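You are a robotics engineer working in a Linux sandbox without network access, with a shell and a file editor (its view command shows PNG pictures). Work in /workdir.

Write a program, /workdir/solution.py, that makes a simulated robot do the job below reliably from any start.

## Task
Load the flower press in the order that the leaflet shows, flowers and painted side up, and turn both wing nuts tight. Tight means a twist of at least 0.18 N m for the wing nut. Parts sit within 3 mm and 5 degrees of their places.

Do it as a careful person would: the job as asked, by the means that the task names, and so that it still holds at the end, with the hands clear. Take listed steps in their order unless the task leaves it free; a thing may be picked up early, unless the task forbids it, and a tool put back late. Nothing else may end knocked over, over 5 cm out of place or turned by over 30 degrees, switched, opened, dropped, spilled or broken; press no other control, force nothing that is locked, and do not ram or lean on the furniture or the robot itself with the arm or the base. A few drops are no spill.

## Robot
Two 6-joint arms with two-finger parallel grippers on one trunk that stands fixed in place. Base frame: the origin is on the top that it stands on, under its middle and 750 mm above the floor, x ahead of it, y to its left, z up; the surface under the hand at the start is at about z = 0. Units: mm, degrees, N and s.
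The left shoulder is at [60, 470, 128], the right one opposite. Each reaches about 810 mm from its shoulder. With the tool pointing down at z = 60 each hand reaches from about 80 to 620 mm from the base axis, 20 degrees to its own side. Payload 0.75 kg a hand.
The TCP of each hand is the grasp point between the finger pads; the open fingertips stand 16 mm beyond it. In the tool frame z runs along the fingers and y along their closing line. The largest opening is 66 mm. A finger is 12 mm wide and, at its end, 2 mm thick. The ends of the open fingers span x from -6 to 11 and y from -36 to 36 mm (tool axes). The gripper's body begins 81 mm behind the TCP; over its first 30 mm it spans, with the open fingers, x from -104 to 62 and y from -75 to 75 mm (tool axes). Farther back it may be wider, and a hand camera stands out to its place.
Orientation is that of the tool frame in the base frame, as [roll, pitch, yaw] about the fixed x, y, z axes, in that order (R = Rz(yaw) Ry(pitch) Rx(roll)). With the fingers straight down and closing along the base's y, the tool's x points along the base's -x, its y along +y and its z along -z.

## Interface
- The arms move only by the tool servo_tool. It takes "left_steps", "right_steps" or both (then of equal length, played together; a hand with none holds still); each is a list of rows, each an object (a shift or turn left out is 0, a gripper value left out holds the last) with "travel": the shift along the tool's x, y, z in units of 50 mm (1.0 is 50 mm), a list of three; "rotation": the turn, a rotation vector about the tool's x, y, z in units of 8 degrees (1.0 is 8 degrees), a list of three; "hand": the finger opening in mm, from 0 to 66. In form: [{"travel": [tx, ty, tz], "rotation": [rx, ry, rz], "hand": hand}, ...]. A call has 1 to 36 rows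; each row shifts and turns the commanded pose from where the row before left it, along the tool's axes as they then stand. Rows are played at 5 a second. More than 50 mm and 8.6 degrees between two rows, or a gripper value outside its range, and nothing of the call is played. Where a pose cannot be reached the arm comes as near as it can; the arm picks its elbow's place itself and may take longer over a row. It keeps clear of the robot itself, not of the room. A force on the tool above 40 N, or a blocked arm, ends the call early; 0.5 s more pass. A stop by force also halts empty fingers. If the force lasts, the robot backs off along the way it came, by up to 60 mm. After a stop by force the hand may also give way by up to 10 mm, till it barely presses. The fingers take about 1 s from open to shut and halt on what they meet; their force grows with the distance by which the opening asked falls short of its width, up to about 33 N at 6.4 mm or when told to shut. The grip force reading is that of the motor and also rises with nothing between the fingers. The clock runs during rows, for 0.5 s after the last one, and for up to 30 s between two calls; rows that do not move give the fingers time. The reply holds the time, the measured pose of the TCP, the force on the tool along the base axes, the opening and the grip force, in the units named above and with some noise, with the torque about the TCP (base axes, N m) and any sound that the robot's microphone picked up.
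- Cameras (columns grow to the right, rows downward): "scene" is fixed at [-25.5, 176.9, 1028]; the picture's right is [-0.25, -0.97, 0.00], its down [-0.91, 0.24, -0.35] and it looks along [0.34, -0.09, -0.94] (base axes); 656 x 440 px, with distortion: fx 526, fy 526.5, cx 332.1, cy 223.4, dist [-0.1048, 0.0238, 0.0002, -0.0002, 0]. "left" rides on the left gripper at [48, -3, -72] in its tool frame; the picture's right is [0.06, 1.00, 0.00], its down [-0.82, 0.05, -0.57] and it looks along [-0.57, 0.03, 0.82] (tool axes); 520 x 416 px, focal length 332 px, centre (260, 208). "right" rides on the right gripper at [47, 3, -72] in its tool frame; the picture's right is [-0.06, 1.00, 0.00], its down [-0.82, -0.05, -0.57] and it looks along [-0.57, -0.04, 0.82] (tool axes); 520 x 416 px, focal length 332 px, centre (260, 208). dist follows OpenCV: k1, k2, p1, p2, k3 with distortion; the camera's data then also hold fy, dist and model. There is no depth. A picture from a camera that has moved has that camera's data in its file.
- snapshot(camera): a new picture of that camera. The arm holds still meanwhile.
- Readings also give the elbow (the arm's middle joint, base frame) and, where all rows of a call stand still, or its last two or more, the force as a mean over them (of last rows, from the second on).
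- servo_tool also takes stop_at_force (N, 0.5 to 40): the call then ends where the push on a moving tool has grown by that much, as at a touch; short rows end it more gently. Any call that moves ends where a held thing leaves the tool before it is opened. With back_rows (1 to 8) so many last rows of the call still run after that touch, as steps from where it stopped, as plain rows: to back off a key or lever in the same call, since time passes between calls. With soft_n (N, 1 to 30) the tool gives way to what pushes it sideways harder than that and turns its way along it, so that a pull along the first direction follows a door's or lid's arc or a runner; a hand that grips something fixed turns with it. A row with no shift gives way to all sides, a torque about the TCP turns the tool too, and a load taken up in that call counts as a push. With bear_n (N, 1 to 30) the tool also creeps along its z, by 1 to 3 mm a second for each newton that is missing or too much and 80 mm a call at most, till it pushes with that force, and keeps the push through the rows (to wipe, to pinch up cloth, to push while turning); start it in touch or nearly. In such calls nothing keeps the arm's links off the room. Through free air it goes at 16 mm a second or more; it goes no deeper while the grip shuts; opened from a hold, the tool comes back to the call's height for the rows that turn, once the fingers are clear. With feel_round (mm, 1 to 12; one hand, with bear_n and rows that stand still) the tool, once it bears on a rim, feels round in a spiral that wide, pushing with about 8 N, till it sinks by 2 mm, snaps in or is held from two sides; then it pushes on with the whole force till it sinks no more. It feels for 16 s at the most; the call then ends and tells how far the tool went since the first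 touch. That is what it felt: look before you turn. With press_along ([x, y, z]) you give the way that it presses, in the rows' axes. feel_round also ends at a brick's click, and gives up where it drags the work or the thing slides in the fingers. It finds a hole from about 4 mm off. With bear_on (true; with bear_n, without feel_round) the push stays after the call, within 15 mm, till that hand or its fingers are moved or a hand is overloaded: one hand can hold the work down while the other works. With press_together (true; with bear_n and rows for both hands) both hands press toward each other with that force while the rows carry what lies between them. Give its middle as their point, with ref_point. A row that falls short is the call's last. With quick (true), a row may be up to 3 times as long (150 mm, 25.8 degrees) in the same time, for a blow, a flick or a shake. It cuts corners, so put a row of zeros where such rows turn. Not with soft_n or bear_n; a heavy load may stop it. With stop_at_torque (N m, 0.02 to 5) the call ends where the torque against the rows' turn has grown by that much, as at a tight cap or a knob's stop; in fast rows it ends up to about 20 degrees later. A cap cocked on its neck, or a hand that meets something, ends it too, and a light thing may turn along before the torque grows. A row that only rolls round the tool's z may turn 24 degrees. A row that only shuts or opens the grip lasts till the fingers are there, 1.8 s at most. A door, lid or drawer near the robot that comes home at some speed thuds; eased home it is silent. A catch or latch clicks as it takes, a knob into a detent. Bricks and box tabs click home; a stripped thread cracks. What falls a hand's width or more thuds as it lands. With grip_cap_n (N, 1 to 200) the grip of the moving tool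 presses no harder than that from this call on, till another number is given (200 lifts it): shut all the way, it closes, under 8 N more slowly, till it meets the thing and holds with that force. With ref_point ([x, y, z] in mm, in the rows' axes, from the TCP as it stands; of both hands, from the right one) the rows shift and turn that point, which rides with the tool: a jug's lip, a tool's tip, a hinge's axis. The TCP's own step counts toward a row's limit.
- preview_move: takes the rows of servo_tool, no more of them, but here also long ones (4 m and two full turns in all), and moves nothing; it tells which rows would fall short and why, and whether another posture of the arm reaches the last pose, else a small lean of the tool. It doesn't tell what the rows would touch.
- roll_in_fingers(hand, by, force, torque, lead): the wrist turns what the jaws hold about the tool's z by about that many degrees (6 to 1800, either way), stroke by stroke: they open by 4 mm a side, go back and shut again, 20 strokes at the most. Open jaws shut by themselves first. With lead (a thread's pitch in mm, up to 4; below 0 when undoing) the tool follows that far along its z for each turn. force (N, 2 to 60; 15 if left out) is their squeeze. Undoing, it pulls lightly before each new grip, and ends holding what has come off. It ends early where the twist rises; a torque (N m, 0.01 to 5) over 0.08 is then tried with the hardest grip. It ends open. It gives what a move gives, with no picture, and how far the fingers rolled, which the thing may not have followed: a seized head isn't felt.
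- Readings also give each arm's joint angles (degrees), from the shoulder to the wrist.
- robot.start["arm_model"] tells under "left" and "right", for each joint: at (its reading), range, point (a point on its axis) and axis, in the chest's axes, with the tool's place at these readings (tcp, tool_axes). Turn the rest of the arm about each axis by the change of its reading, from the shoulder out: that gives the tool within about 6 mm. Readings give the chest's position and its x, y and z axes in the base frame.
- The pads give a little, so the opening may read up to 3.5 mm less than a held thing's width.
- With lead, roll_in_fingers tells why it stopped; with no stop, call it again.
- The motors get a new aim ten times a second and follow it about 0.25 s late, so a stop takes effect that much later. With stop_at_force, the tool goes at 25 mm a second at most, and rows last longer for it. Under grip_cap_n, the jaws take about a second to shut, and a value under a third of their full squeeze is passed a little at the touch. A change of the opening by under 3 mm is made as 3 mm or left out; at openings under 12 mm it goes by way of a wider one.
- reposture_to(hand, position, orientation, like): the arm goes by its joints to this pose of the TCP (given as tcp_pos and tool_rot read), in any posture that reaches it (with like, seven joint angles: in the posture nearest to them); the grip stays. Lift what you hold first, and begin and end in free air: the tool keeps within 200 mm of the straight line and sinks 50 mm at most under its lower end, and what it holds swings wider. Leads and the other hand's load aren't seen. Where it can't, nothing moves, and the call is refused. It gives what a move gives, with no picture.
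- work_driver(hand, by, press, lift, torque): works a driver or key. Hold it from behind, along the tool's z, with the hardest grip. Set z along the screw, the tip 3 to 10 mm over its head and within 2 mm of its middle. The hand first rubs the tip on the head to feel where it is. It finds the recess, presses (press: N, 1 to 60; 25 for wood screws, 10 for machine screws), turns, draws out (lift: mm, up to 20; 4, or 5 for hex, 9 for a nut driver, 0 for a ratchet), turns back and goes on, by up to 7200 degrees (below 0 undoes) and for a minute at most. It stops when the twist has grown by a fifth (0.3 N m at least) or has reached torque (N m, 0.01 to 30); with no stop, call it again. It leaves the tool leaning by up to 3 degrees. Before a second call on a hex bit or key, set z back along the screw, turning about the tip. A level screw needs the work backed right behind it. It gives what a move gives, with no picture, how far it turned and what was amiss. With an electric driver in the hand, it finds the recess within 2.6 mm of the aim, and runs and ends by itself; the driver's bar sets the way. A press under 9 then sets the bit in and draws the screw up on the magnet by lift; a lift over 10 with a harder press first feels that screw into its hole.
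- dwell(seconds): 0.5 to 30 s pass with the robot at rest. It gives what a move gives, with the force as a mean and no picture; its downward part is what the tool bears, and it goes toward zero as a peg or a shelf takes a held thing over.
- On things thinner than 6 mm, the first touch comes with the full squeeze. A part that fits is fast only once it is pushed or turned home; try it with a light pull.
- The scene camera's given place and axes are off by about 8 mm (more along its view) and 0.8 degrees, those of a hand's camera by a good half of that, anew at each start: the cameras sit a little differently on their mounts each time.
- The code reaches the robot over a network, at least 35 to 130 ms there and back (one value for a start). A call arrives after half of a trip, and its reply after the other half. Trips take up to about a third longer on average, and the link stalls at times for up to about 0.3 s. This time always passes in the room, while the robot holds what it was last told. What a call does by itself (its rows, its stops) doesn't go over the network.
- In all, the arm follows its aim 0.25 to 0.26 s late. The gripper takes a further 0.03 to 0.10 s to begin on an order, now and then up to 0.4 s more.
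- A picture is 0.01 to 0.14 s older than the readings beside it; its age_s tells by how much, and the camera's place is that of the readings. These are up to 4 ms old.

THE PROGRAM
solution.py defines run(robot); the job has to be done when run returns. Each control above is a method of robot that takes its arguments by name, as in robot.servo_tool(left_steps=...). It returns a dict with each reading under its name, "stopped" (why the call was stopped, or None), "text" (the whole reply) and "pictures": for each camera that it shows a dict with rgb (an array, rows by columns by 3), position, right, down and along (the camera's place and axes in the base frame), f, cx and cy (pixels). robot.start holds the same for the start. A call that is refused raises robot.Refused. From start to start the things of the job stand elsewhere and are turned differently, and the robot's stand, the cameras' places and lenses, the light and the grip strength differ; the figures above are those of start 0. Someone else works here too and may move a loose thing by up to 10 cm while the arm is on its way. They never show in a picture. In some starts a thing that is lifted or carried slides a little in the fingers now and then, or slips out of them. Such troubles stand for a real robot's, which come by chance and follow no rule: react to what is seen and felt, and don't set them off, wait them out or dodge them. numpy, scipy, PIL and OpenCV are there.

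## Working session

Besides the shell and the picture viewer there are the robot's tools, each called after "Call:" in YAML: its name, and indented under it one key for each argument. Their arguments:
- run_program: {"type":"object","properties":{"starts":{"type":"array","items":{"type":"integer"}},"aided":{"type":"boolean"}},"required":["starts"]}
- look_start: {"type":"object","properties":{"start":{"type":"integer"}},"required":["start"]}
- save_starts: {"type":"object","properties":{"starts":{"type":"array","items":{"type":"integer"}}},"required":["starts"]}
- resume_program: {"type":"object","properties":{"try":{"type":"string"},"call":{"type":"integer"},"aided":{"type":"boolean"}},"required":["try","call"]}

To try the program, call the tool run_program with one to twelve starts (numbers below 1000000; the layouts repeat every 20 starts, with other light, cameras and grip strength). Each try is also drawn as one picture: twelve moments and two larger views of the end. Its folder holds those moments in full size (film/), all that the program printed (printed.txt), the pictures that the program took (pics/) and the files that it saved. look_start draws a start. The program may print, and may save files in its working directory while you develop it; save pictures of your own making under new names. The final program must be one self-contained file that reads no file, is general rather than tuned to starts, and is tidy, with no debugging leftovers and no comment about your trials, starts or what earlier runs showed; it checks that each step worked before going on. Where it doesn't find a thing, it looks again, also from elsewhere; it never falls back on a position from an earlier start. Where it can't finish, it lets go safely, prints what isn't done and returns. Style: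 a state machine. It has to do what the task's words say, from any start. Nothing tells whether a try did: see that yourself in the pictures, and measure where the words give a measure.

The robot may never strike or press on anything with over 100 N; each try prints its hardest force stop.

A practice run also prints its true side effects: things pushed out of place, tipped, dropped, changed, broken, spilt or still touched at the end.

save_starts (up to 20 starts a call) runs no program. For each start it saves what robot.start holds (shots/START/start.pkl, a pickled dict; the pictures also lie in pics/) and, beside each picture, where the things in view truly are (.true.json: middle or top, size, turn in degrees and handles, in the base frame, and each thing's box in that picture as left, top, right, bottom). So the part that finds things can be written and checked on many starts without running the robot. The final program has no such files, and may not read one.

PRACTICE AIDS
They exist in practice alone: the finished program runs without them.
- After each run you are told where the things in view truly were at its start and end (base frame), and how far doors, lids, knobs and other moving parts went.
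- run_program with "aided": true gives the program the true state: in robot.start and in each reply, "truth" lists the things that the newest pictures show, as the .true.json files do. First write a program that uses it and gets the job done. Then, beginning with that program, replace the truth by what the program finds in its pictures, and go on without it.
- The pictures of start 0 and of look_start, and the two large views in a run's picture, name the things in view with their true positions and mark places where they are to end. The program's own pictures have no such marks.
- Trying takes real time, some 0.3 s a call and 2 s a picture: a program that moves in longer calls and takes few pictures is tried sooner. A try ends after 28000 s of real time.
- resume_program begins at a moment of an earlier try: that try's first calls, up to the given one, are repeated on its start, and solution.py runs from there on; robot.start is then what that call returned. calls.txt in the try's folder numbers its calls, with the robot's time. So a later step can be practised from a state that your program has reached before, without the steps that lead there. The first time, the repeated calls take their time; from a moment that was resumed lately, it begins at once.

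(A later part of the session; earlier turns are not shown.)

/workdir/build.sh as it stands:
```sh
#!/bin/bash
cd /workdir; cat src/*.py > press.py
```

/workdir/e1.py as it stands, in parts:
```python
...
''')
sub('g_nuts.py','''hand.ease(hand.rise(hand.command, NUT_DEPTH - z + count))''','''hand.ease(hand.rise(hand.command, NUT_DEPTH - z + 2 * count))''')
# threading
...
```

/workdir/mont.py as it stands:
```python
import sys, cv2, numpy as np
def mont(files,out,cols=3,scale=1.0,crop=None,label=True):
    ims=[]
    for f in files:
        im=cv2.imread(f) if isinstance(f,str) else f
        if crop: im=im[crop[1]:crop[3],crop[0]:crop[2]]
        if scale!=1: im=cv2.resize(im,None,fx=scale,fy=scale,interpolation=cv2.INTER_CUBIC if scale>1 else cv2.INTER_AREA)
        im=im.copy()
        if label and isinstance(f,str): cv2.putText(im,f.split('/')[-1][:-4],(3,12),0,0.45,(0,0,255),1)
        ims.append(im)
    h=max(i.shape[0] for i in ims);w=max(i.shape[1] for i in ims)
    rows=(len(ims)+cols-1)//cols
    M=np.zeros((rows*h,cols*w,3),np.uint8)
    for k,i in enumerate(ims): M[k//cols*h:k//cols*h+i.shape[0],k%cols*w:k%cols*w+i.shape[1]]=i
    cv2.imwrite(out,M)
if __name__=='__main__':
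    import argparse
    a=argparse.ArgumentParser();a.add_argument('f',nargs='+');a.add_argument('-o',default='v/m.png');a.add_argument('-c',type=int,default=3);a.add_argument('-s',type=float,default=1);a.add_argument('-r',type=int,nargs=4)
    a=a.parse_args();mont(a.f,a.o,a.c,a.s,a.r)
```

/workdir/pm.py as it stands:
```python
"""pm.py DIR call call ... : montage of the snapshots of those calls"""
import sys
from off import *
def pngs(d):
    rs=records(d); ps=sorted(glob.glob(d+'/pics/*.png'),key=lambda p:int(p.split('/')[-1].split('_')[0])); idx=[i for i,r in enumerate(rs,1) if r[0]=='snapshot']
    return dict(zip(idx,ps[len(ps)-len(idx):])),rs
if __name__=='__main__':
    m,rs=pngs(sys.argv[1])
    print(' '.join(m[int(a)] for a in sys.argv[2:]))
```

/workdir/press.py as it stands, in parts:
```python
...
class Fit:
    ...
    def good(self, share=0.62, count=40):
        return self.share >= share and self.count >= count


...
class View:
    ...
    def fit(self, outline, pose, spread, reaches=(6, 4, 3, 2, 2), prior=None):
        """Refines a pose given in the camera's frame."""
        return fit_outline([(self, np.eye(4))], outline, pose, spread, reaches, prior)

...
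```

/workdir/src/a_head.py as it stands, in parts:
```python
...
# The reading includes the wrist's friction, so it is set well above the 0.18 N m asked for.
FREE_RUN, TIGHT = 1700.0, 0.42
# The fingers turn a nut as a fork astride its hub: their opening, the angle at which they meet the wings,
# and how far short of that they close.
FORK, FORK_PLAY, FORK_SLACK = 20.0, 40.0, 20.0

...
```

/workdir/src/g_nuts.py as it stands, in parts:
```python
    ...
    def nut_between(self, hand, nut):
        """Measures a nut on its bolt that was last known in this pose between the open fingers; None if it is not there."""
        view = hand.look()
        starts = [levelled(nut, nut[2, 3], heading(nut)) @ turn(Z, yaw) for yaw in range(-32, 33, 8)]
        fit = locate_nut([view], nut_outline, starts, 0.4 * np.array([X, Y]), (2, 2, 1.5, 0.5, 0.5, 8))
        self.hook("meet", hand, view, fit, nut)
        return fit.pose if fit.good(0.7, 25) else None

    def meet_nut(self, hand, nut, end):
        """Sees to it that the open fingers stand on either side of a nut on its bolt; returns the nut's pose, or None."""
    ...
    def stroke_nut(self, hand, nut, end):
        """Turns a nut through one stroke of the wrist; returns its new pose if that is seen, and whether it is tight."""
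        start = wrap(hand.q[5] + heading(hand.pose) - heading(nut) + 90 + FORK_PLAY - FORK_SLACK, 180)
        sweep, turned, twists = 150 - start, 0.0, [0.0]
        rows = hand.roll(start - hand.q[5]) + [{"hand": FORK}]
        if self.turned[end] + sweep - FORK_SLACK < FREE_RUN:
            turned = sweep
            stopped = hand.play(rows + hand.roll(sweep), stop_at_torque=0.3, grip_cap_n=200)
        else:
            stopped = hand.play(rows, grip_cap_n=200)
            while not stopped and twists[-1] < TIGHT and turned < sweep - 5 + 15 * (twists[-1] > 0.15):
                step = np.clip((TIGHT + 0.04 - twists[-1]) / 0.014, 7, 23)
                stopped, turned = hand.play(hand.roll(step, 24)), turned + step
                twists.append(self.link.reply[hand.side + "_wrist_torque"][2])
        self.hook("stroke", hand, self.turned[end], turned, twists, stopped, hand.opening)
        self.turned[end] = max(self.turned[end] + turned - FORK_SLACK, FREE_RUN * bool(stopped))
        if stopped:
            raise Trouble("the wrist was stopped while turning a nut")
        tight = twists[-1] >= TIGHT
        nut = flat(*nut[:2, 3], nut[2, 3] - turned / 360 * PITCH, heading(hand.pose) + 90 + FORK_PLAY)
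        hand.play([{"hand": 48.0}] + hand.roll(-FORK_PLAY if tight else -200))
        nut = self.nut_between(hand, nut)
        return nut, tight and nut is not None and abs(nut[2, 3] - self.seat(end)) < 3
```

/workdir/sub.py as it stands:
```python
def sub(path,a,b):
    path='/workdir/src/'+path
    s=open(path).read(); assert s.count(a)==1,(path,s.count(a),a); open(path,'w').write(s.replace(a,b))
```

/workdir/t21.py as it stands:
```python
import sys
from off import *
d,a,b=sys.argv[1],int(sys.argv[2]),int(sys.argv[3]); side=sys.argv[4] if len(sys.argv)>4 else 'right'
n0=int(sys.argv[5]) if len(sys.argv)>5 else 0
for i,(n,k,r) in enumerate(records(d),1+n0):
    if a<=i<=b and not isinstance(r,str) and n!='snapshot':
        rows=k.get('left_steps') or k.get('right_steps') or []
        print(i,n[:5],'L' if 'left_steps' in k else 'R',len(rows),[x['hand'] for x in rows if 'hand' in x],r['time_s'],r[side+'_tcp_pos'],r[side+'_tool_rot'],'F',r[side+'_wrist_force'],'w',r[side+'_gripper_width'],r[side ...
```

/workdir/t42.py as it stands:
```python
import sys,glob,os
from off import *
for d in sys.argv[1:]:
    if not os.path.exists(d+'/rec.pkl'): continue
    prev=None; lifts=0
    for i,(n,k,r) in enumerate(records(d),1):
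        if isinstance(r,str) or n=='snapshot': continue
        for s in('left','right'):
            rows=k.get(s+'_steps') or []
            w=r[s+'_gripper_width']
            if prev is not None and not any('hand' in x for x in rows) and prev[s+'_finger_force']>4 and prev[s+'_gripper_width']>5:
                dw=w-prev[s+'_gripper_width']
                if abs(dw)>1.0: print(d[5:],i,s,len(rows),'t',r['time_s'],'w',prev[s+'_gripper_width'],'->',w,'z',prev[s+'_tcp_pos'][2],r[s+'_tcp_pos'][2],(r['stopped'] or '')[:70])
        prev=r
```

```bash
cd /workdir
python3 - <<'E'
import pm
m,recs=pm.pngs('runs/045_start30')
print(list(m.items())[-14:])
print(len(recs))
E
tail -90 runs/045_start30/calls.txt | cut -c1-110 | head -50
```

```text
[(171, 'runs/045_start30/pics/671_right.png'), (185, 'runs/045_start30/pics/686_right.png'), (193, 'runs/045_start30/pics/694_right.png'), (199, 'runs/045_start30/pics/700_right.png'), (204, 'runs/045_start30/pics/705_right.png'), (212, 'runs/045_start30/pics/713_right.png'), (218, 'runs/045_start30/pics/720_right.png'), (223, 'runs/045_start30/pics/725_right.png'), (228, 'runs/045_start30/pics/730_right.png'), (231, 'runs/045_start30/pics/733_right.png'), (233, 'runs/045_start30/pics/735_right.png'), (238, 'runs/045_start30/pics/740_right.png'), (243, 'runs/045_start30/pics/745_right.png'), (251, 'runs/045_start30/pics/753_right.png')]
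254
608 1131.4 s servo_tool
609 1132.2 s servo_tool
610 1133.2 s servo_tool
611 1133.9 s servo_tool
612 1134.7 s servo_tool
613 1137.7 s servo_tool
614 1137.8 s snapshot
615 1139.4 s servo_tool
616 1140.3 s servo_tool
617 1141.1 s servo_tool
618 1142.0 s servo_tool
619 1143.3 s servo_tool
620 1144.7 s servo_tool
621 1146.1 s servo_tool
622 1147.0 s servo_tool
623 1150.0 s servo_tool
624 1151.2 s servo_tool
625 1153.0 s servo_tool
626 1155.2 s servo_tool
627 1157.6 s servo_tool
628 1157.7 s snapshot
629 1160.2 s servo_tool
630 1162.4 s servo_tool
631 1166.6 s servo_tool
632 1170.0 s servo_tool
633 1173.4 s servo_tool
634 1175.3 s servo_tool
635 1177.6 s servo_tool
636 1177.7 s snapshot
637 1181.7 s servo_tool
638 1185.1 s servo_tool
639 1186.5 s servo_tool
640 1187.5 s servo_tool
641 1188.3 s servo_tool
642 1188.3 s snapshot
643 1190.6 s servo_tool
644 1191.5 s servo_tool
645 1192.8 s servo_tool
646 1194.5 s servo_tool
647 1194.6 s snapshot
648 1196.2 s servo_tool
649 1197.2 s servo_tool
650 1199.8 s servo_tool
651 1201.0 s servo_tool
652 1202.8 s servo_tool
653 1205.0 s servo_tool
654 1207.4 s servo_tool
655 1207.5 s snapshot
656 1210.0 s servo_tool
657 1212.0 s servo_tool
```

```bash
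cd /workdir && python3 - <<'E'
import pm
m,recs=pm.pngs('runs/045_start30')
print(m)
E
python3 mont.py runs/045_start30/pics/725_right.png runs/045_start30/pics/730_right.png runs/045_start30/pics/745_right.png -o v/m.png -c 3 -s 0.8; python3 t21.py runs/045_start30 172 179 right | cut -c1-220
```

```text
{7: 'runs/045_start30/pics/502_right.png', 15: 'runs/045_start30/pics/511_right.png', 18: 'runs/045_start30/pics/514_right.png', 21: 'runs/045_start30/pics/517_right.png', 24: 'runs/045_start30/pics/520_right.png', 27: 'runs/045_start30/pics/523_right.png', 30: 'runs/045_start30/pics/526_right.png', 33: 'runs/045_start30/pics/529_right.png', 36: 'runs/045_start30/pics/533_right.png', 39: 'runs/045_start30/pics/536_right.png', 42: 'runs/045_start30/pics/539_right.png', 54: 'runs/045_start30/pics/551_right.png', 66: 'runs/045_start30/pics/563_right.png', 78: 'runs/045_start30/pics/576_right.png', 87: 'runs/045_start30/pics/585_right.png', 95: 'runs/045_start30/pics/593_right.png', 102: 'runs/045_start30/pics/600_right.png', 108: 'runs/045_start30/pics/606_right.png', 111: 'runs/045_start30/pics/610_right.png', 114: 'runs/045_start30/pics/613_right.png', 117: 'runs/045_start30/pics/616_right.png', 120: 'runs/045_start30/pics/619_right.png', 123: 'runs/045_start30/pics/622_right.png', 126: 'runs/045_start30/pics/625_right.png', 129: 'runs/045_start30/pics/628_right.png', 132: 'runs/045_start30/pics/631_right.png', 135: 'runs/045_start30/pics/635_right.png', 147: 'runs/045_start30/pics/647_right.png', 159: 'runs/045_start30/pics/659_right.png', 171: 'runs/045_start30/pics/671_right.png', 185: 'runs/045_start30/pics/686_right.png', 193: 'runs/045_start30/pics/694_right.png', 199: 'runs/045_start30/pics/700_right.png', 204: 'runs/045_start30/pics/705_right.png', 212: 'runs/045_start30/pics/713_right.png',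 218: 'runs/045_start30/pics/720_right.png', 223: 'runs/045_start30/pics/725_right.png', 228: 'runs/045_start30/pics/730_right.png', 231: 'runs/045_start30/pics/733_right.png', 233: 'runs/045_start30/pics/735_right.png', 238: 'runs/045_start30/pics/740_right.png', 243: 'runs/045_start30/pics/745_right.png', 251: 'runs/045_start30/pics/753_right.png'}
172 servo R 2 [20.0] 1139.4 [342.5, -9.3, 93.3] [178.4, 2.1, -69.0] F [-2.3, -2.6, -1.4] w 19.6 0.0 
173 servo R 1 [] 1140.3 [343.0, -8.9, 93.3] [177.8, 1.5, -91.3] F [3.6, 6.0, 2.0] w 20.0 0.9 
174 servo R 1 [] 1141.1 [344.8, -10.2, 93.4] [177.4, 0.5, -114.4] F [-1.3, -3.8, -2.6] w 20.0 0.9 
175 servo R 1 [] 1142.0 [345.3, -10.6, 93.2] [177.6, -0.5, -136.7] F [3.7, 2.6, 0.6] w 20.8 3.4 
176 servo R 1 [] 1143.3 [345.3, -11.3, 93.0] [178.0, -1.3, -153.0] F [-1.9, -4.3, -0.3] w 20.8 9.6 
177 servo R 1 [] 1144.7 [345.8, -11.3, 93.0] [178.1, -1.6, -164.7] F [4.9, 6.3, 2.0] w 20.0 0.4 stopped in row 1 (right hand): the held thing left the tool;
178 servo R 3 [36.0] 1146.1 [345.9, -11.2, 92.9] [178.1, -1.6, -164.7] F [3.7, 6.0, 2.4] w 36.0 0.1 
179 servo R 2 [] 1147.0 [345.0, -12.8, 119.6] [178.6, -2.1, -164.5] F [-2.9, -3.8, -4.4] w 36.0 0.1 
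```

View /workdir/v/m.png

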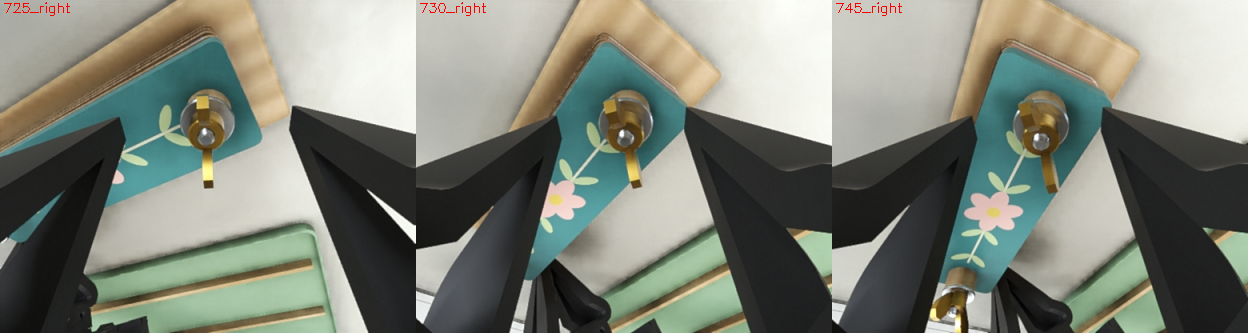

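```bash
cd /workdir && python3 - <<'E'
from sub import sub
sub('a_head.py','20.0, 40.0, 20.0','20.0, 45.0, 20.0')
sub('a_head.py','''FREE_RUN, TIGHT = 1700.0, 0.42''','''FREE_RUN, FULL_RUN, TIGHT = 1700.0, 2400.0, 0.42''')
sub('g_nuts.py','''        return fit.pose if fit.good(0.7, 25) else None

    def meet_nut''','''        return fit.pose if fit.good(0.62, 25) else None

    def meet_nut''')
sub('g_nuts.py','''0.014, 7, 23)
''','''0.014, 7, 23 if self.turned[end] < FULL_RUN else 13)
''')
sub('g_nuts.py','''        self.turned[end] = max(self.turned[end] + turned - FORK_SLACK, FREE_RUN * bool(stopped))
''','''        self.turned[end] = max(self.turned[end] + turned - FORK_SLACK, FULL_RUN * bool(stopped or max(twists) > 0.25))
''')
E
./build.sh; python3 -c "import solution"
```

```text
(no output)
```

Call:
run_program:
  starts: [32,33,34,35,36,37]
  aided: true

```text
start 32: the program ran to its end; ended at 1476 s after 860 calls; force stops 0; side effects: none; picture: runs/046_start32/film.png
truly, at the start (base frame, mm): flower press base middle [350.0, 10.0, 41.0], turned 46.0 degrees; corrugated card middle [229.0, 277.0, 16.0], turned -97.0 degrees; lavender blotter middle [395.0, -320.0, 16.0], turned -91.0 degrees; corrugated card middle [303.0, 267.0, 16.0], turned -98.0 degrees; fern blotter middle [245.0, -320.0, 16.0], turned -90.0 degrees; corrugated card middle [378.0, 256.0, 16.0], turned -99.0 degrees; daisy blotter middle [319.0, -320.0, 16.0], turned -89.0 degrees; corrugated card middle [451.0, 246.0, 16.0], turned -100.0 degrees; painted top board middle [469.0, -320.0, 19.0], turned -90.0 degrees; bobbin spacer middle [299.0, 399.0, 12.0], turned -98.0 degrees; bobbin spacer middle [341.0, 380.0, 12.0], turned -121.0 degrees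; wing nut middle [344.0, -503.0, 12.0], turned -112.0 degrees; wing nut middle [539.0, -329.0, 7.0], turned -64.0 degrees; card tray middle [345.0, 296.0, 7.0], turned -98.0 degrees; blotter tray middle [357.0, -355.0, 9.0], turned -90.0 degrees; press leaflet middle [630.0, -50.0, 133.0], turned -90.0 degrees
truly, at the end (base frame, mm): flower press base middle [279.0, -2.0, 41.0], turned 8.0 degrees; corrugated card middle [279.0, -3.0, 18.0], turned 9.0 degrees; lavender blotter middle [279.0, -2.0, 22.0], turned -172.0 degrees; corrugated card middle [278.0, -2.0, 26.0], turned -171.0 degrees; fern blotter middle [279.0, -2.0, 30.0], turned 9.0 degrees; corrugated card middle [280.0, -3.0, 34.0], turned 9.0 degrees; daisy blotter middle [278.0, -2.0, 37.0], turned -172.0 degrees; corrugated card middle [279.0, -4.0, 41.0], turned 8.0 degrees; painted top board middle [280.0, -2.0, 48.0], turned -172.0 degrees; bobbin spacer middle [346.0, 8.0, 60.0], turned -71.0 degrees; bobbin spacer middle [212.0, -13.0, 60.0], turned -107.0 degrees; washer middle [346.0, 8.0, 67.0], turned -42.0 degrees; wing nut middle [539.0, -329.0, 7.0], turned -64.0 degrees; card tray middle [345.0, 297.0, 7.0], turned -98.0 degrees; blotter tray middle [360.0, -353.0, 9.0], turned -90.0 degrees; press leaflet middle [630.0, -50.0, 133.0], turned -90.0 degrees
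fit_part: no loose fern is to be seen
fit_part: no loose fern is to be seen
check_part: the fern is not in its place
fit_part: the washer was missed
fit_part: no loose washer is to be seen
fit_part: no loose washer is to be seen
fit_part: no loose washer is to be seen
fit_part: no loose washer is to be seen
fit_part: no loose washer is to be seen
Not done: fit a washer, fit a nut, fit a nut, tighten a nut, tighten a nut, tighten a nut, put the press back

start 33: the program ran to its end; ended at 1063 s after 519 calls; force stops 0; side effects: none; picture: runs/046_start33/film.png
truly, at the start (base frame, mm): flower press base middle [339.0, 128.0, 41.0], turned 20.0 degrees; corrugated card middle [245.0, 320.0, 16.0], turned -89.0 degrees; lavender blotter middle [395.0, -220.0, 16.0], turned -91.0 degrees; corrugated card middle [319.0, 320.0, 16.0], turned -89.0 degrees; fern blotter middle [245.0, -220.0, 16.0], turned -90.0 degrees; corrugated card middle [395.0, 320.0, 16.0], turned -91.0 degrees; daisy blotter middle [319.0, -220.0, 16.0], turned -89.0 degrees; corrugated card middle [469.0, 320.0, 16.0], turned -91.0 degrees; painted top board middle [469.0, -220.0, 19.0], turned -90.0 degrees; bobbin spacer middle [297.0, 450.0, 12.0], turned -90.0 degrees; washer middle [247.0, -350.0, 15.0], turned -90.0 degrees; bobbin spacer middle [374.0, 500.0, 7.0], turned -114.0 degrees; washer middle [302.0, -350.0, 15.0], turned -90.0 degrees; wing nut middle [396.0, -340.0, 12.0], turned -171.0 degrees; wing nut middle [607.0, -357.0, 6.0], turned -57.0 degrees; blotter tray middle [357.0, -255.0, 9.0], turned -90.0 degrees
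truly, at the end (base frame, mm): flower press base middle [273.0, 8.0, 41.0], turned 8.0 degrees; corrugated card middle [273.0, 8.0, 18.0], turned 8.0 degrees; lavender blotter middle [273.0, 9.0, 22.0], turned -172.0 degrees; corrugated card middle [274.0, 8.0, 26.0], turned 8.0 degrees; fern blotter middle [274.0, 9.0, 30.0], turned -172.0 degrees; corrugated card middle [274.0, 8.0, 34.0], turned 8.0 degrees; daisy blotter middle [273.0, 8.0, 37.0], turned -172.0 degrees; corrugated card middle [274.0, 8.0, 41.0], turned 8.0 degrees; painted top board middle [272.0, 8.0, 48.0], turned -172.0 degrees; bobbin spacer middle [340.0, 19.0, 60.0], turned -59.0 degrees; washer middle [206.0, -1.0, 67.0], turned -174.0 degrees; bobbin spacer middle [205.0, -1.0, 60.0], turned -103.0 degrees; washer middle [340.0, 17.0, 67.0], turned -31.0 degrees; wing nut middle [206.0, -1.0, 85.0], turned -83.0 degrees; wing nut middle [340.0, 18.0, 85.0], turned -82.0 degrees; blotter tray middle [358.0, -256.0, 9.0], turned -90.0 degrees

start 34: the program ran to its end; ended at 813 s after 427 calls; force stops 1, the hardest at 59 N; side effects: none; picture: runs/046_start34/film.png
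truly, at the start (base frame, mm): flower press base middle [322.0, -85.0, 41.0], turned 44.0 degrees; corrugated card middle [242.0, 226.0, 16.0], turned -89.0 degrees; lavender blotter middle [391.0, -328.0, 16.0], turned -95.0 degrees; corrugated card middle [316.0, 226.0, 16.0], turned -90.0 degrees; fern blotter middle [242.0, -318.0, 16.0], turned -94.0 degrees; corrugated card middle [392.0, 226.0, 16.0], turned -91.0 degrees; daisy blotter middle [315.0, -323.0, 16.0], turned -93.0 degrees; corrugated card middle [466.0, 226.0, 16.0], turned -92.0 degrees; painted top board middle [465.0, -333.0, 19.0], turned -94.0 degrees; bobbin spacer middle [294.0, 356.0, 12.0], turned -90.0 degrees; washer middle [235.0, -448.0, 15.0], turned -94.0 degrees; bobbin spacer middle [335.0, 380.0, 12.0], turned -105.0 degrees; washer middle [290.0, -451.0, 15.0], turned -94.0 degrees; wing nut middle [330.0, -481.0, 12.0], turned -99.0 degrees; wing nut middle [598.0, -316.0, 6.0], turned 98.0 degrees; card tray middle [354.0, 261.0, 7.0], turned -90.0 degrees
truly, at the end (base frame, mm): flower press base middle [294.0, -377.0, 54.0], turned -88.0 degrees; corrugated card middle [293.0, -378.0, 31.0], turned -88.0 degrees; lavender blotter middle [295.0, -378.0, 35.0], turned 92.0 degrees; corrugated card middle [294.0, -377.0, 39.0], turned -88.0 degrees; fern blotter middle [294.0, -378.0, 43.0], turned 92.0 degrees; corrugated card middle [293.0, -378.0, 47.0], turned -88.0 degrees; daisy blotter middle [294.0, -378.0, 51.0], turned 92.0 degrees; corrugated card middle [293.0, -376.0, 55.0], turned -88.0 degrees; painted top board middle [294.0, -377.0, 62.0], turned 93.0 degrees; bobbin spacer middle [290.0, -309.0, 72.0], turned -155.0 degrees; washer middle [250.0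, -483.0, 15.0], turned -88.0 degrees; bobbin spacer middle [296.0, -444.0, 74.0], turned -110.0 degrees; washer middle [425.0, 47.0, 1.0], turned 90.0 degrees; wing nut middle [345.0, -506.0, 12.0], turned -96.0 degrees; wing nut middle [598.0, -316.0, 6.0], turned 98.0 degrees; card tray middle [354.0, 264.0, 7.0], turned -90.0 degrees
fit_part: the washer sits askew in the fingers
clearing the right hand: the right arm was stopped on its way
check_base: the base is not to be seen
check_base: the base is not to be seen
check_base: the base is not to be seen
check_base: the base is not to be seen
check_base: the base is not to be seen
Not done: fit a washer, fit a washer, fit a nut, fit a nut, tighten a nut, tighten a nut, tighten a nut, put the press back

start 35: the program ran to its end; ended at 1056 s after 557 calls; force stops 0; side effects: none; picture: runs/046_start35/film.png
truly, at the start (base frame, mm): flower press base middle [391.0, -31.0, 41.0], turned -24.0 degrees; corrugated card middle [245.0, 220.0, 16.0], turned -89.0 degrees; lavender blotter middle [391.0, -325.0, 16.0], turned -88.0 degrees; corrugated card middle [319.0, 220.0, 16.0], turned -90.0 degrees; fern blotter middle [241.0, -333.0, 16.0], turned -87.0 degrees; corrugated card middle [395.0, 220.0, 16.0], turned -91.0 degrees; daisy blotter middle [315.0, -329.0, 16.0], turned -86.0 degrees; corrugated card middle [469.0, 220.0, 16.0], turned -92.0 degrees; painted top board middle [465.0, -321.0, 19.0], turned -87.0 degrees; bobbin spacer middle [345.0, 402.0, 7.0], turned -113.0 degrees; washer middle [250.0, -463.0, 15.0], turned -87.0 degrees; bobbin spacer middle [414.0, 400.0, 7.0], turned 70.0 degrees; washer middle [305.0, -460.0, 15.0], turned -87.0 degrees;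 wing nut middle [360.0, -455.0, 12.0], turned 111.0 degrees; wing nut middle [490.0, -468.0, 12.0], turned 3.0 degrees; blotter tray middle [355.0, -362.0, 9.0], turned -87.0 degrees
truly, at the end (base frame, mm): flower press base middle [276.0, -1.0, 41.0], turned -8.0 degrees; corrugated card middle [277.0, -1.0, 18.0], turned -8.0 degrees; lavender blotter middle [277.0, -1.0, 22.0], turned 172.0 degrees; corrugated card middle [277.0, -1.0, 26.0], turned -8.0 degrees; fern blotter middle [276.0, 0.0, 30.0], turned 171.0 degrees; corrugated card middle [277.0, -1.0, 34.0], turned -9.0 degrees; daisy blotter middle [276.0, 0.0, 37.0], turned 171.0 degrees; corrugated card middle [277.0, -1.0, 41.0], turned -8.0 degrees; painted top board middle [276.0, 0.0, 48.0], turned 171.0 degrees; bobbin spacer middle [343.0, -10.0, 60.0], turned -74.0 degrees; washer middle [209.0, 10.0, 67.0], turned -28.0 degrees; bobbin spacer middle [209.0, 10.0, 60.0], turned -75.0 degrees; washer middle [343.0, -10.0, 67.0], turned -32.0 degrees; wing nut middle [343.0, -10.0, 85.0], turned -97.0 degrees; wing nut middle [208.0, 9.0, 85.0], turned -101.0 degrees; blotter tray middle [354.0, -362.0, 9.0], turned -87.0 degrees
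fit_part: the spacer has slipped out
fit_nut: the left hand cannot reach [351. -12. 123.]

start 36: the program ran to its end; ended at 1009 s after 524 calls; force stops 1, the hardest at 43 N; side effects: none; picture: runs/046_start36/film.png
truly, at the start (base frame, mm): flower press base middle [386.0, 17.0, 41.0], turned -155.0 degrees; corrugated card middle [244.0, 278.0, 16.0], turned -86.0 degrees; lavender blotter middle [395.0, -220.0, 16.0], turned -91.0 degrees; corrugated card middle [318.0, 282.0, 16.0], turned -87.0 degrees; fern blotter middle [245.0, -220.0, 16.0], turned -90.0 degrees; corrugated card middle [394.0, 286.0, 16.0], turned -88.0 degrees; daisy blotter middle [319.0, -220.0, 16.0], turned -89.0 degrees; corrugated card middle [468.0, 289.0, 16.0], turned -89.0 degrees; painted top board middle [469.0, -220.0, 19.0], turned -90.0 degrees; bobbin spacer middle [290.0, 411.0, 12.0], turned -87.0 degrees; washer middle [247.0, -350.0, 15.0], turned -90.0 degrees; bobbin spacer middle [344.0, 429.0, 12.0], turned 9.0 degrees; washer middle [302.0, -350.0, 15.0], turned -90.0 degrees; wing nut middle [360.0, -397.0, 9.0], turned 124.0 degrees; wing nut middle [425.0, -405.0, 6.0], turned -176.0 degrees; card tray middle [354.0, 319.0, 7.0], turned -87.0 degrees
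truly, at the end (base frame, mm): flower press base middle [282.0, -13.0, 41.0], turned -179.0 degrees; corrugated card middle [283.0, -14.0, 18.0], turned 1.0 degrees; lavender blotter middle [283.0, -14.0, 22.0], turned -179.0 degrees; corrugated card middle [283.0, -14.0, 26.0], turned 1.0 degrees; fern blotter middle [283.0, -13.0, 30.0], turned -179.0 degrees; corrugated card middle [283.0, -14.0, 34.0], turned 1.0 degrees; daisy blotter middle [283.0, -13.0, 37.0], turned -179.0 degrees; corrugated card middle [283.0, -14.0, 41.0], turned 1.0 degrees; painted top board middle [283.0, -13.0, 48.0], turned -179.0 degrees; bobbin spacer middle [350.0, -12.0, 60.0], turned -67.0 degrees; washer middle [350.0, -11.0, 67.0], turned 158.0 degrees; bobbin spacer middle [214.0, -13.0, 60.0], turned 67.0 degrees; washer middle [214.0, -13.0, 67.0], turned -68.0 degrees; wing nut middle [214.0, -14.0, 85.0], turned 90.0 degrees; wing nut middle [350.0, -12.0, 85.0], turned -90.0 degrees; blotter tray middle [360.0, -254.0, 9.0], turned -90.0 degrees
fit_part: the board has slipped out
pass_nut: the right arm was stopped on its way

start 37: the program ran to its end; ended at 1078 s after 553 calls; force stops 0; side effects: none; picture: runs/046_start37/film.png
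truly, at the start (base frame, mm): flower press base middle [270.0, -114.0, 41.0], turned -30.0 degrees; corrugated card middle [243.0, 204.0, 16.0], turned -87.0 degrees; lavender blotter middle [396.0, -331.0, 16.0], turned -90.0 degrees; corrugated card middle [317.0, 206.0, 16.0], turned -88.0 degrees; fern blotter middle [246.0, -333.0, 16.0], turned -89.0 degrees; corrugated card middle [393.0, 208.0, 16.0], turned -89.0 degrees; daisy blotter middle [320.0, -332.0, 16.0], turned -88.0 degrees; corrugated card middle [467.0, 210.0, 16.0], turned -90.0 degrees; painted top board middle [470.0, -331.0, 19.0], turned -89.0 degrees; washer middle [249.0, -463.0, 15.0], turned -89.0 degrees; bobbin spacer middle [392.0, 358.0, 12.0], turned -123.0 degrees; washer middle [304.0, -462.0, 15.0], turned -89.0 degrees; wing nut middle [363.0, -470.0, 12.0], turned 176.0 degrees; wing nut middle [585.0, -318.0, 6.0], turned 150.0 degrees; card tray middle [354.0, 242.0, 7.0], turned -88.0 degrees; press leaflet middle [635.0, -35.0, 133.0], turned -88.0 degrees
truly, at the end (base frame, mm): flower press base middle [279.0, 0.0, 41.0], turned 0.0 degrees; corrugated card middle [280.0, -1.0, 18.0], turned 0.0 degrees; lavender blotter middle [280.0, 0.0, 22.0], turned -180.0 degrees; corrugated card middle [280.0, -2.0, 26.0], turned 0.0 degrees; fern blotter middle [280.0, -1.0, 30.0], turned -180.0 degrees; corrugated card middle [279.0, -1.0, 34.0], turned 0.0 degrees; daisy blotter middle [280.0, 0.0, 37.0], turned -180.0 degrees; corrugated card middle [278.0, -2.0, 41.0], turned 0.0 degrees; painted top board middle [278.0, -1.0, 48.0], turned -180.0 degrees; bobbin spacer middle [347.0, -1.0, 60.0], turned -66.0 degrees; washer middle [347.0, 0.0, 67.0], turned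 -24.0 degrees; bobbin spacer middle [211.0, 0.0, 60.0], turned -65.0 degrees; washer middle [211.0, -1.0, 67.0], turned -24.0 degrees; wing nut middle [347.0, 0.0, 85.0], turned -90.0 degrees; wing nut middle [211.0, -1.0, 85.0], turned -89.0 degrees; blotter tray middle [358.0, -368.0, 9.0], turned -89.0 degrees
fit_part: the spacer was missed
pass_nut: the left hand cannot reach [ 270. -121.  110.]
```

```bash
cd /workdir; for d in runs/046_*; do echo == $d; grep -E "TROUBLE|Traceback|END|stopped early|Error" $d/out.txt | cut -c1-200; grep STATE $d/out.txt | tail -1 | cut -c1-120; done
```

```text
== runs/046_start32
TROUBLE 432 call 214 fit_part no loose fern is to be seen None
TROUBLE 511 call 265 fit_part no loose fern is to be seen None
TROUBLE 605 call 316 check_part the fern is not in its place None
TROUBLE 1086 call 579 fit_part the washer was missed None
TROUBLE 1165 call 635 fit_part no loose washer is to be seen None
TROUBLE 1240 call 690 fit_part no loose washer is to be seen None
TROUBLE 1318 call 745 fit_part no loose washer is to be seen None
TROUBLE 1393 call 800 fit_part no loose washer is to be seen None
TROUBLE 1468 call 855 fit_part no loose washer is to be seen None
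END 1476 ['fit a washer', 'fit a nut', 'fit a nut', 'tighten a nut', 'tighten a nut', 'tighten a nut', 'put the press back']
STATE fit_part ('washer', -1) t 1406 call 810 real 1767 [275.43  -2.07   8.56] [([279.0, -2.0, 41.0], 8.0, 0)]
== runs/046_start33
stopped early
STATE tighten None t 1063 call 519 real 1623 [272.56   5.65   8.17] [([273.0, 8.0, 41.0], 8.0, 0)]
== runs/046_start34
TROUBLE 685 call 346 fit_part the washer sits askew in the fingers None
TROUBLE 715 call 362 check_base the base is not to be seen None
TROUBLE 738 call 377 check_base the base is not to be seen None
TROUBLE 760 call 392 check_base the base is not to be seen None
TROUBLE 782 call 407 check_base the base is not to be seen None
TROUBLE 805 call 422 check_base the base is not to be seen None
END 813 ['fit a washer', 'fit a washer', 'fit a nut', 'fit a nut', 'tighten a nut', 'tighten a nut', 'tighten a nut', 'put the press back']
STATE check_base ('washer', 1) t 788 call 410 real 1282 [272.43  -2.42  -1.92] [([294.0, -377.0, 54.0], -88.0, 1)]
== runs/046_start35
TROUBLE 558 call 280 fit_part the spacer has slipped out None
TROUBLE 838 call 432 fit_nut the left hand cannot reach [351. -12. 123.] None
stopped early
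STATE tighten None t 1056 call 557 real 1541 [277.63  -3.54  -7.83] [([276.0, -1.0, 41.0], -8.0, 0)]
== runs/046_start36
TROUBLE 489 call 250 fit_part the board has slipped out None
TROUBLE 889 call 467 pass_nut the right arm was stopped on its way stopped in row 13 (right hand): the held thing left the tool; the commanded pose is now the measured one
stopped early
STATE tighten None t 1009 call 524 real 1522 [273.47  -9.03   1.13] [([282.0, -13.0, 41.0], -179.0, 0)]
== runs/046_start37
TROUBLE 596 call 295 fit_part the spacer was missed None
TROUBLE 854 call 442 pass_nut the left hand cannot reach [ 270. -121.  110.] None
stopped early
STATE tighten None t 1078 call 553 real 1558 [274.41  -0.63  -0.02] [([279.0, 0.0, 41.0], 0.0, 0)]
```

```bash
cd /workdir && grep -n "STATE fit_part ('washer', 1)" runs/046_start34/out.txt; sed -n "/STATE fit_part ('washer', 1)/,/STATE check_base/p" runs/046_start34/out.txt | cut -c1-230 | head -40; python3 t21.py runs/046_start34 322 356 right | cut -c1-200
```

```text
119:STATE fit_part ('washer', 1) t 635 call 320 real 1012 [272.01  -2.93  -1.78] [([270.0, -2.0, 41.0], -2.0, 0)]
STATE fit_part ('washer', 1) t 635 call 320 real 1012 [272.01  -2.93  -1.78] [([270.0, -2.0, 41.0], -2.0, 0)]
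  ring [ 294.86 -451.97   15.14   -0.      0.35] 0.92 155.0 [[235.0, -448.0, 15.0], [290.0, -451.0, 15.0]]
  gripped -60 [ 3.51 -0.58  5.44] 20.7
  grasp 665 0.81 88.0 [ 3.11 -0.12  5.48] 20.7
  hover 676 [-0.64 -0.15 -0.08 -0.19] held [ 3.11 -0.12  5.48  0.08 -0.02  0.  ]
  near 677 -2.928214597437588
  sunk 680 4.487277227118611 [1.0, -0.8, 0.9]
  sunk 682 6.310644873733409 [2.0, 3.6, 15.9]
  end [9.21] 0.31 34.0 [ 1.86 -0.52  8.4   0.02 -0.36 -0.  ]
  grasp 685 0.33 35.0 [ 3.92 -0.27  8.  ] 5.1
TROUBLE 685 call 346 fit_part the washer sits askew in the fingers None
STATE check_base ('washer', 1) t 698 call 350 real 1180 [272.43  -2.42  -1.92] [([294.0, -377.0, 54.0], -88.0, 1)]
322 servo R 13 [66.0] 642.4 [316.8, -402.5, 194.6] [175.8, -21.1, -166.4] F [-6.0, -1.8, -4.0] w 66.0 0.1 
324 servo R 7 [66.0] 644.9 [269.1, -448.5, 96.6] [177.2, 4.5, -177.1] F [-0.6, 0.0, 3.8] w 66.0 0.0 
326 servo R 8 [66.0] 647.3 [305.6, -449.5, 98.4] [176.9, -21.0, -176.7] F [1.2, -0.5, 3.9] w 66.0 0.0 
328 servo R 10 [37.6] 650.6 [292.9, -449.6, 54.2] [179.4, -2.5, 122.8] F [0.2, -0.5, 3.8] w 38.1 0.1 
329 servo R 15 [] 654.2 [301.7, -452.1, 43.5] [175.8, 0.0, 122.7] F [-0.5, -0.4, 0.1] w 38.1 0.0 
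330 servo R 4 [] 655.7 [294.8, -452.7, 27.0] [179.4, -2.1, 122.4] F [-1.0, -0.3, 2.9] w 38.1 0.0 
331 servo R 2 [] 656.7 [291.9, -452.9, 21.5] [-179.4, -2.7, 122.4] F [-1.3, 0.8, 5.7] w 38.1 0.4 
332 servo R 1 [] 657.6 [291.9, -452.9, 21.4] [-179.4, -2.6, 122.3] F [1.4, -0.5, 2.0] w 38.1 0.1 
333 servo R 3 [0.0] 659.2 [291.8, -452.5, 21.5] [-179.4, -2.7, 122.3] F [5.0, 0.1, -0.3] w 20.7 20.8 
334 servo R 3 [] 660.4 [287.5, -452.8, 40.9] [-178.8, -3.3, 122.3] F [0.5, 0.2, -5.7] w 20.7 20.7 
335 servo R 18 [] 664.8 [338.2, -16.4, 105.1] [-179.2, -3.2, 177.6] F [-7.4, -11.9, -1.3] w 20.7 20.9 
338 servo R 15 [] 669.0 [344.6, -9.5, 98.5] [179.3, -2.8, 177.3] F [-2.2, -2.8, -2.1] w 20.7 21.1 
339 servo R 14 [] 672.4 [346.4, -8.8, 103.4] [178.7, -2.3, 177.5] F [5.7, 9.4, 1.6] w 20.7 20.6 
340 servo R 14 [] 675.9 [342.8, -10.2, 101.1] [178.8, -2.4, 177.8] F [-0.4, 0.5, -0.9] w 20.7 21.0 
341 servo R 4 [] 677.3 [342.2, -10.8, 92.9] [179.6, -2.8, 177.7] F [-3.1, -5.0, 0.6] w 20.7 21.0 
342 servo R 9 [] 680.0 [344.4, -11.6, 85.6] [-179.4, -3.3, 177.5] F [1.0, -0.8, 0.9] w 5.1 21.0 stopped in row 9 (right hand): the held thing left the tool;
343 servo R 9 [] 682.5 [344.9, -11.5, 83.8] [-179.2, -3.4, 178.1] F [2.0, 3.6, 15.9] w 5.1 20.8 
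345 servo R 4 [] 685.4 [345.3, -11.3, 95.3] [179.5, -2.7, 177.6] F [0.8, 1.8, -7.2] w 5.1 21.3 
347 servo R 2 [] 688.0 [344.6, -12.0, 122.5] [179.8, -2.8, 177.7] F [-7.4, -10.7, -5.6] w 5.1 21.2 
348 servo R 16 [] 691.9 [299.0, -448.3, 97.7] [177.3, -2.4, 123.7] F [-4.8, 0.4, 2.4] w 5.1 21.6 stopped in row 16 (right hand): the force on the tool passed
349 servo R 23 [66.0] 697.2 [266.6, -209.6, 200.9] [176.6, 0.1, -91.3] F [-3.2, -5.1, -4.0] w 65.6 0.0 
350 servo L 3 [66.0] 698.5 [266.7, -209.5, 201.1] [176.7, 0.2, -91.3] F [-3.7, -4.9, -3.2] w 65.6 0.1 
351 servo R 8 [66.0] 700.8 [247.4, -59.9, 232.0] [177.5, -6.4, -114.2] F [-4.9, -10.8, -4.8] w 65.6 0.1 
353 servo R 4 [66.0] 703.1 [287.8, -54.2, 234.7] [177.5, -5.9, -118.1] F [-6.2, -12.8, -6.0] w 65.6 0.0 
355 servo R 6 [66.0] 705.8 [310.1, -104.1, 228.4] [176.5, -9.8, -91.7] F [8.5, 13.5, 4.5] w 65.6 0.0 
```

```bash
cd /workdir && python3 t42.py runs/046_start3* | cut -c1-220; echo; python3 t21.py runs/046_start35 268 290 left | cut -c1-200; echo; python3 t21.py runs/046_start36 242 256 right | cut -c1-200; echo;  python3 t21.py runs/046_start36 456 472 right | cut -c1-200
```

```text
046_start33 344 left 20 t 703.4 w 21.0 -> 17.9 z 35.0 118.0 
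046_start33 441 right 5 t 896.0 w 13.4 -> 11.8 z 15.9 33.3 
046_start33 502 left 0 t 1032.8 w 35.3 -> 33.0 z 110.6 112.2 
046_start34 342 right 9 t 680.0 w 20.7 -> 5.1 z 92.9 85.6 stopped in row 9 (right hand): the held thing left the tool; the comma
046_start35 280 left 18 t 557.6 w 21.8 -> 0.0 z 33.1 119.2 
046_start35 488 left 14 t 955.7 w 34.4 -> 32.6 z 115.6 110.4 
046_start36 249 right 3 t 485.2 w 51.1 -> 0.0 z 22.5 116.8 stopped in row 3 (right hand): the held thing left the tool; the comma
046_start36 424 left 0 t 805.6 w 35.3 -> 33.1 z 120.7 120.9 
046_start36 467 right 22 t 889.1 w 11.0 -> 0.0 z 38.0 125.8 stopped in row 13 (right hand): the held thing left the tool; the comm
046_start36 506 left 0 t 973.3 w 34.8 -> 32.6 z 121.0 121.3 
046_start37 355 left 14 t 693.8 w 18.7 -> 17.6 z 107.5 105.1 
046_start37 500 left 9 t 972.7 w 34.4 -> 32.9 z 106.0 92.0 

268 servo L 8 [66.0] 531.5 [391.2, 401.9, 92.2] [176.9, 5.6, 167.6] F [-0.3, -0.5, 4.0] w 66.0 0.0 
270 servo L 8 [66.0] 533.9 [426.6, 396.1, 98.1] [175.1, -18.9, 169.7] F [0.6, 0.5, 3.7] w 66.0 0.0 
272 servo L 5 [36.0] 536.0 [419.9, 399.4, 53.5] [176.3, 0.4, 167.4] F [0.6, 0.2, 2.9] w 36.0 0.0 
273 servo L 15 [] 539.5 [423.1, 397.5, 39.4] [176.7, 3.3, 167.3] F [-1.2, 0.7, 0.3] w 36.0 0.0 
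274 servo L 14 [] 542.9 [422.7, 401.1, 36.7] [176.7, 2.9, 167.4] F [-0.8, 0.0, -0.2] w 36.0 0.0 
275 servo L 4 [] 544.3 [418.7, 401.9, 21.0] [176.7, 0.5, 167.4] F [-3.5, 0.3, 3.8] w 36.0 0.1 
276 servo L 2 [] 545.3 [418.8, 401.9, 20.8] [176.7, 0.3, 167.4] F [-9.1, 2.5, 14.7] w 36.0 0.0 
277 servo L 1 [] 546.1 [418.8, 401.9, 20.9] [176.7, 0.3, 167.4] F [-2.9, 1.1, 4.5] w 36.0 0.0 
278 servo L 3 [0.0] 552.1 [419.2, 399.6, 20.9] [176.8, 0.5, 168.4] F [0.7, -1.6, 1.9] w 22.2 32.7 
279 servo L 3 [] 553.3 [415.2, 402.4, 33.1] [176.3, -1.1, 168.7] F [0.7, -0.5, -8.4] w 21.8 32.6 
280 servo L 18 [] 557.6 [348.2, -13.6, 119.2] [176.5, 3.8, 173.2] F [-7.8, 14.6, -3.3] w 0.0 26.5 
281 servo R 3 [66.0] 558.8 [348.3, -13.6, 119.2] [176.5, 3.8, 173.2] F [-7.4, 13.4, -3.5] w 0.0 25.7 
282 servo L 3 [0.0] 560.0 [348.4, -13.6, 119.2] [176.5, 3.9, 173.3] F [-6.9, 11.8, -2.1] w 0.0 26.1 
283 servo L 14 [66.0] 563.4 [277.1, 208.1, 197.0] [176.0, -2.4, 91.1] F [4.6, -6.8, 0.6] w 65.6 0.1 
284 servo R 8 [66.0] 565.6 [276.9, 208.3, 197.0] [176.0, -2.4, 91.1] F [4.3, -5.8, 0.6] w 65.6 0.1 
287 servo R 11 [66.0] 568.9 [276.7, 208.6, 197.0] [176.0, -2.4, 91.2] F [4.1, -4.9, 1.0] w 65.6 0.1 
289 servo R 11 [66.0] 572.1 [276.5, 208.8, 196.9] [176.0, -2.4, 91.2] F [2.5, -4.5, 0.5] w 65.6 0.1 

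242 servo L 15 [66.0] 473.5 [272.2, -204.2, 202.0] [179.6, 2.4, -90.5] F [1.2, 2.8, -1.0] w 66.0 0.1 
243 servo R 9 [66.0] 475.9 [470.6, -204.2, 141.0] [179.6, -17.3, -89.4] F [-8.6, -7.7, -1.9] w 66.0 0.0 
245 servo R 5 [] 477.8 [468.2, -214.0, 47.4] [-180.0, 1.3, -90.7] F [8.8, 6.4, -1.3] w 66.0 0.0 
247 servo R 16 [] 481.8 [469.1, -215.3, 22.4] [-179.6, 1.6, -90.0] F [-0.6, 0.2, -0.4] w 66.0 0.1 
248 servo R 3 [0.0] 483.2 [469.1, -215.2, 22.5] [-179.6, 1.6, -90.0] F [-0.9, 0.3, 0.3] w 51.1 20.6 
249 servo R 3 [] 485.2 [466.3, -216.4, 116.8] [179.5, 1.2, -89.8] F [-2.6, -1.6, -1.5] w 0.0 16.3 stopped in row 3 (right hand): the held thing left the tool;
250 servo R 16 [] 489.1 [279.1, -7.9, 110.2] [178.8, 0.0, -179.2] F [-4.5, -9.9, -2.0] w 0.0 16.6 
251 servo R 3 [0.0] 490.3 [279.2, -7.8, 110.3] [178.8, 0.0, -179.2] F [-4.0, -8.9, -2.8] w 0.0 16.4 
252 servo R 1 [] 491.1 [279.4, -8.9, 119.8] [179.3, -0.1, -179.1] F [-0.2, -1.4, -3.1] w 0.0 16.5 
253 servo R 14 [66.0] 494.5 [274.9, -204.2, 199.5] [180.0, 2.3, -90.8] F [4.7, 6.7, 2.0] w 65.8 0.1 
254 servo L 3 [66.0] 495.7 [274.8, -204.3, 199.5] [180.0, 2.3, -90.8] F [4.3, 5.6, 1.9] w 65.8 0.0 
255 servo R 8 [66.0] 498.0 [255.8, -56.6, 239.1] [178.9, -3.3, -114.2] F [-3.4, -7.4, -2.2] w 65.8 0.1 

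456 servo R 3 [21.0] 868.0 [358.8, -401.5, 48.8] [177.9, -0.8, 113.2] F [-0.1, 0.2, 2.0] w 21.4 0.0 
457 servo R 15 [] 871.6 [364.3, -400.7, 40.8] [174.7, 0.2, 113.6] F [1.1, 0.0, -0.6] w 21.4 0.0 
458 servo R 14 [] 875.1 [362.6, -400.3, 40.4] [174.9, 0.0, 113.2] F [1.1, 0.3, 0.1] w 21.4 0.1 
459 servo R 4 [] 876.5 [358.8, -401.0, 27.0] [177.2, -0.4, 113.2] F [-3.4, -0.7, 10.1] w 21.4 0.0 
460 servo R 4 [] 878.0 [359.5, -400.7, 26.8] [177.7, -0.6, 113.3] F [-11.3, -2.8, 23.1] w 19.9 0.1 
461 servo R 4 [] 879.4 [359.7, -400.6, 26.7] [177.6, -0.6, 113.4] F [-11.8, -2.0, 32.3] w 19.4 0.0 
462 servo R 2 [] 880.4 [361.0, -400.3, 27.1] [177.6, -0.6, 113.4] F [3.8, 0.7, 4.6] w 20.9 0.0 stopped in row 2 (right hand): the force on the tool passed 
463 servo R 2 [] 881.4 [361.3, -400.2, 26.8] [177.8, -0.8, 113.4] F [-8.4, -2.1, 20.7] w 20.4 0.1 
464 servo R 1 [] 882.2 [361.2, -400.2, 27.1] [177.8, -0.7, 113.6] F [-1.8, -0.6, 8.9] w 20.6 0.1 
465 servo R 3 [0.0] 884.0 [361.8, -399.9, 27.4] [177.6, -0.7, 113.6] F [1.2, 1.0, 4.9] w 11.3 9.9 
466 servo R 4 [] 885.4 [352.2, -401.4, 38.0] [179.4, -1.1, 113.0] F [0.7, 0.0, -5.2] w 11.0 11.9 
467 servo R 22 [] 889.1 [314.8, -257.1, 125.8] [160.5, -14.2, 171.6] F [1.7, 0.6, 0.4] w 0.0 7.5 stopped in row 13 (right hand): the held thing left the tool
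468 servo R 3 [0.0] 890.3 [314.8, -257.2, 125.8] [160.5, -14.2, 171.6] F [0.7, 1.4, 0.6] w 0.0 7.2 
469 servo R 16 [66.0] 894.2 [273.5, -205.1, 194.3] [179.3, 1.0, -90.9] F [1.1, 0.5, -3.9] w 66.0 0.1 
470 servo L 3 [66.0] 895.4 [273.6, -205.0, 194.6] [179.3, 1.1, -90.9] F [2.1, 0.6, -3.0] w 66.0 0.1 
471 servo R 10 [66.0] 898.0 [269.9, -41.6, 238.7] [178.9, -9.0, -114.8] F [-6.3, -12.6, -5.2] w 66.0 0.2 
```

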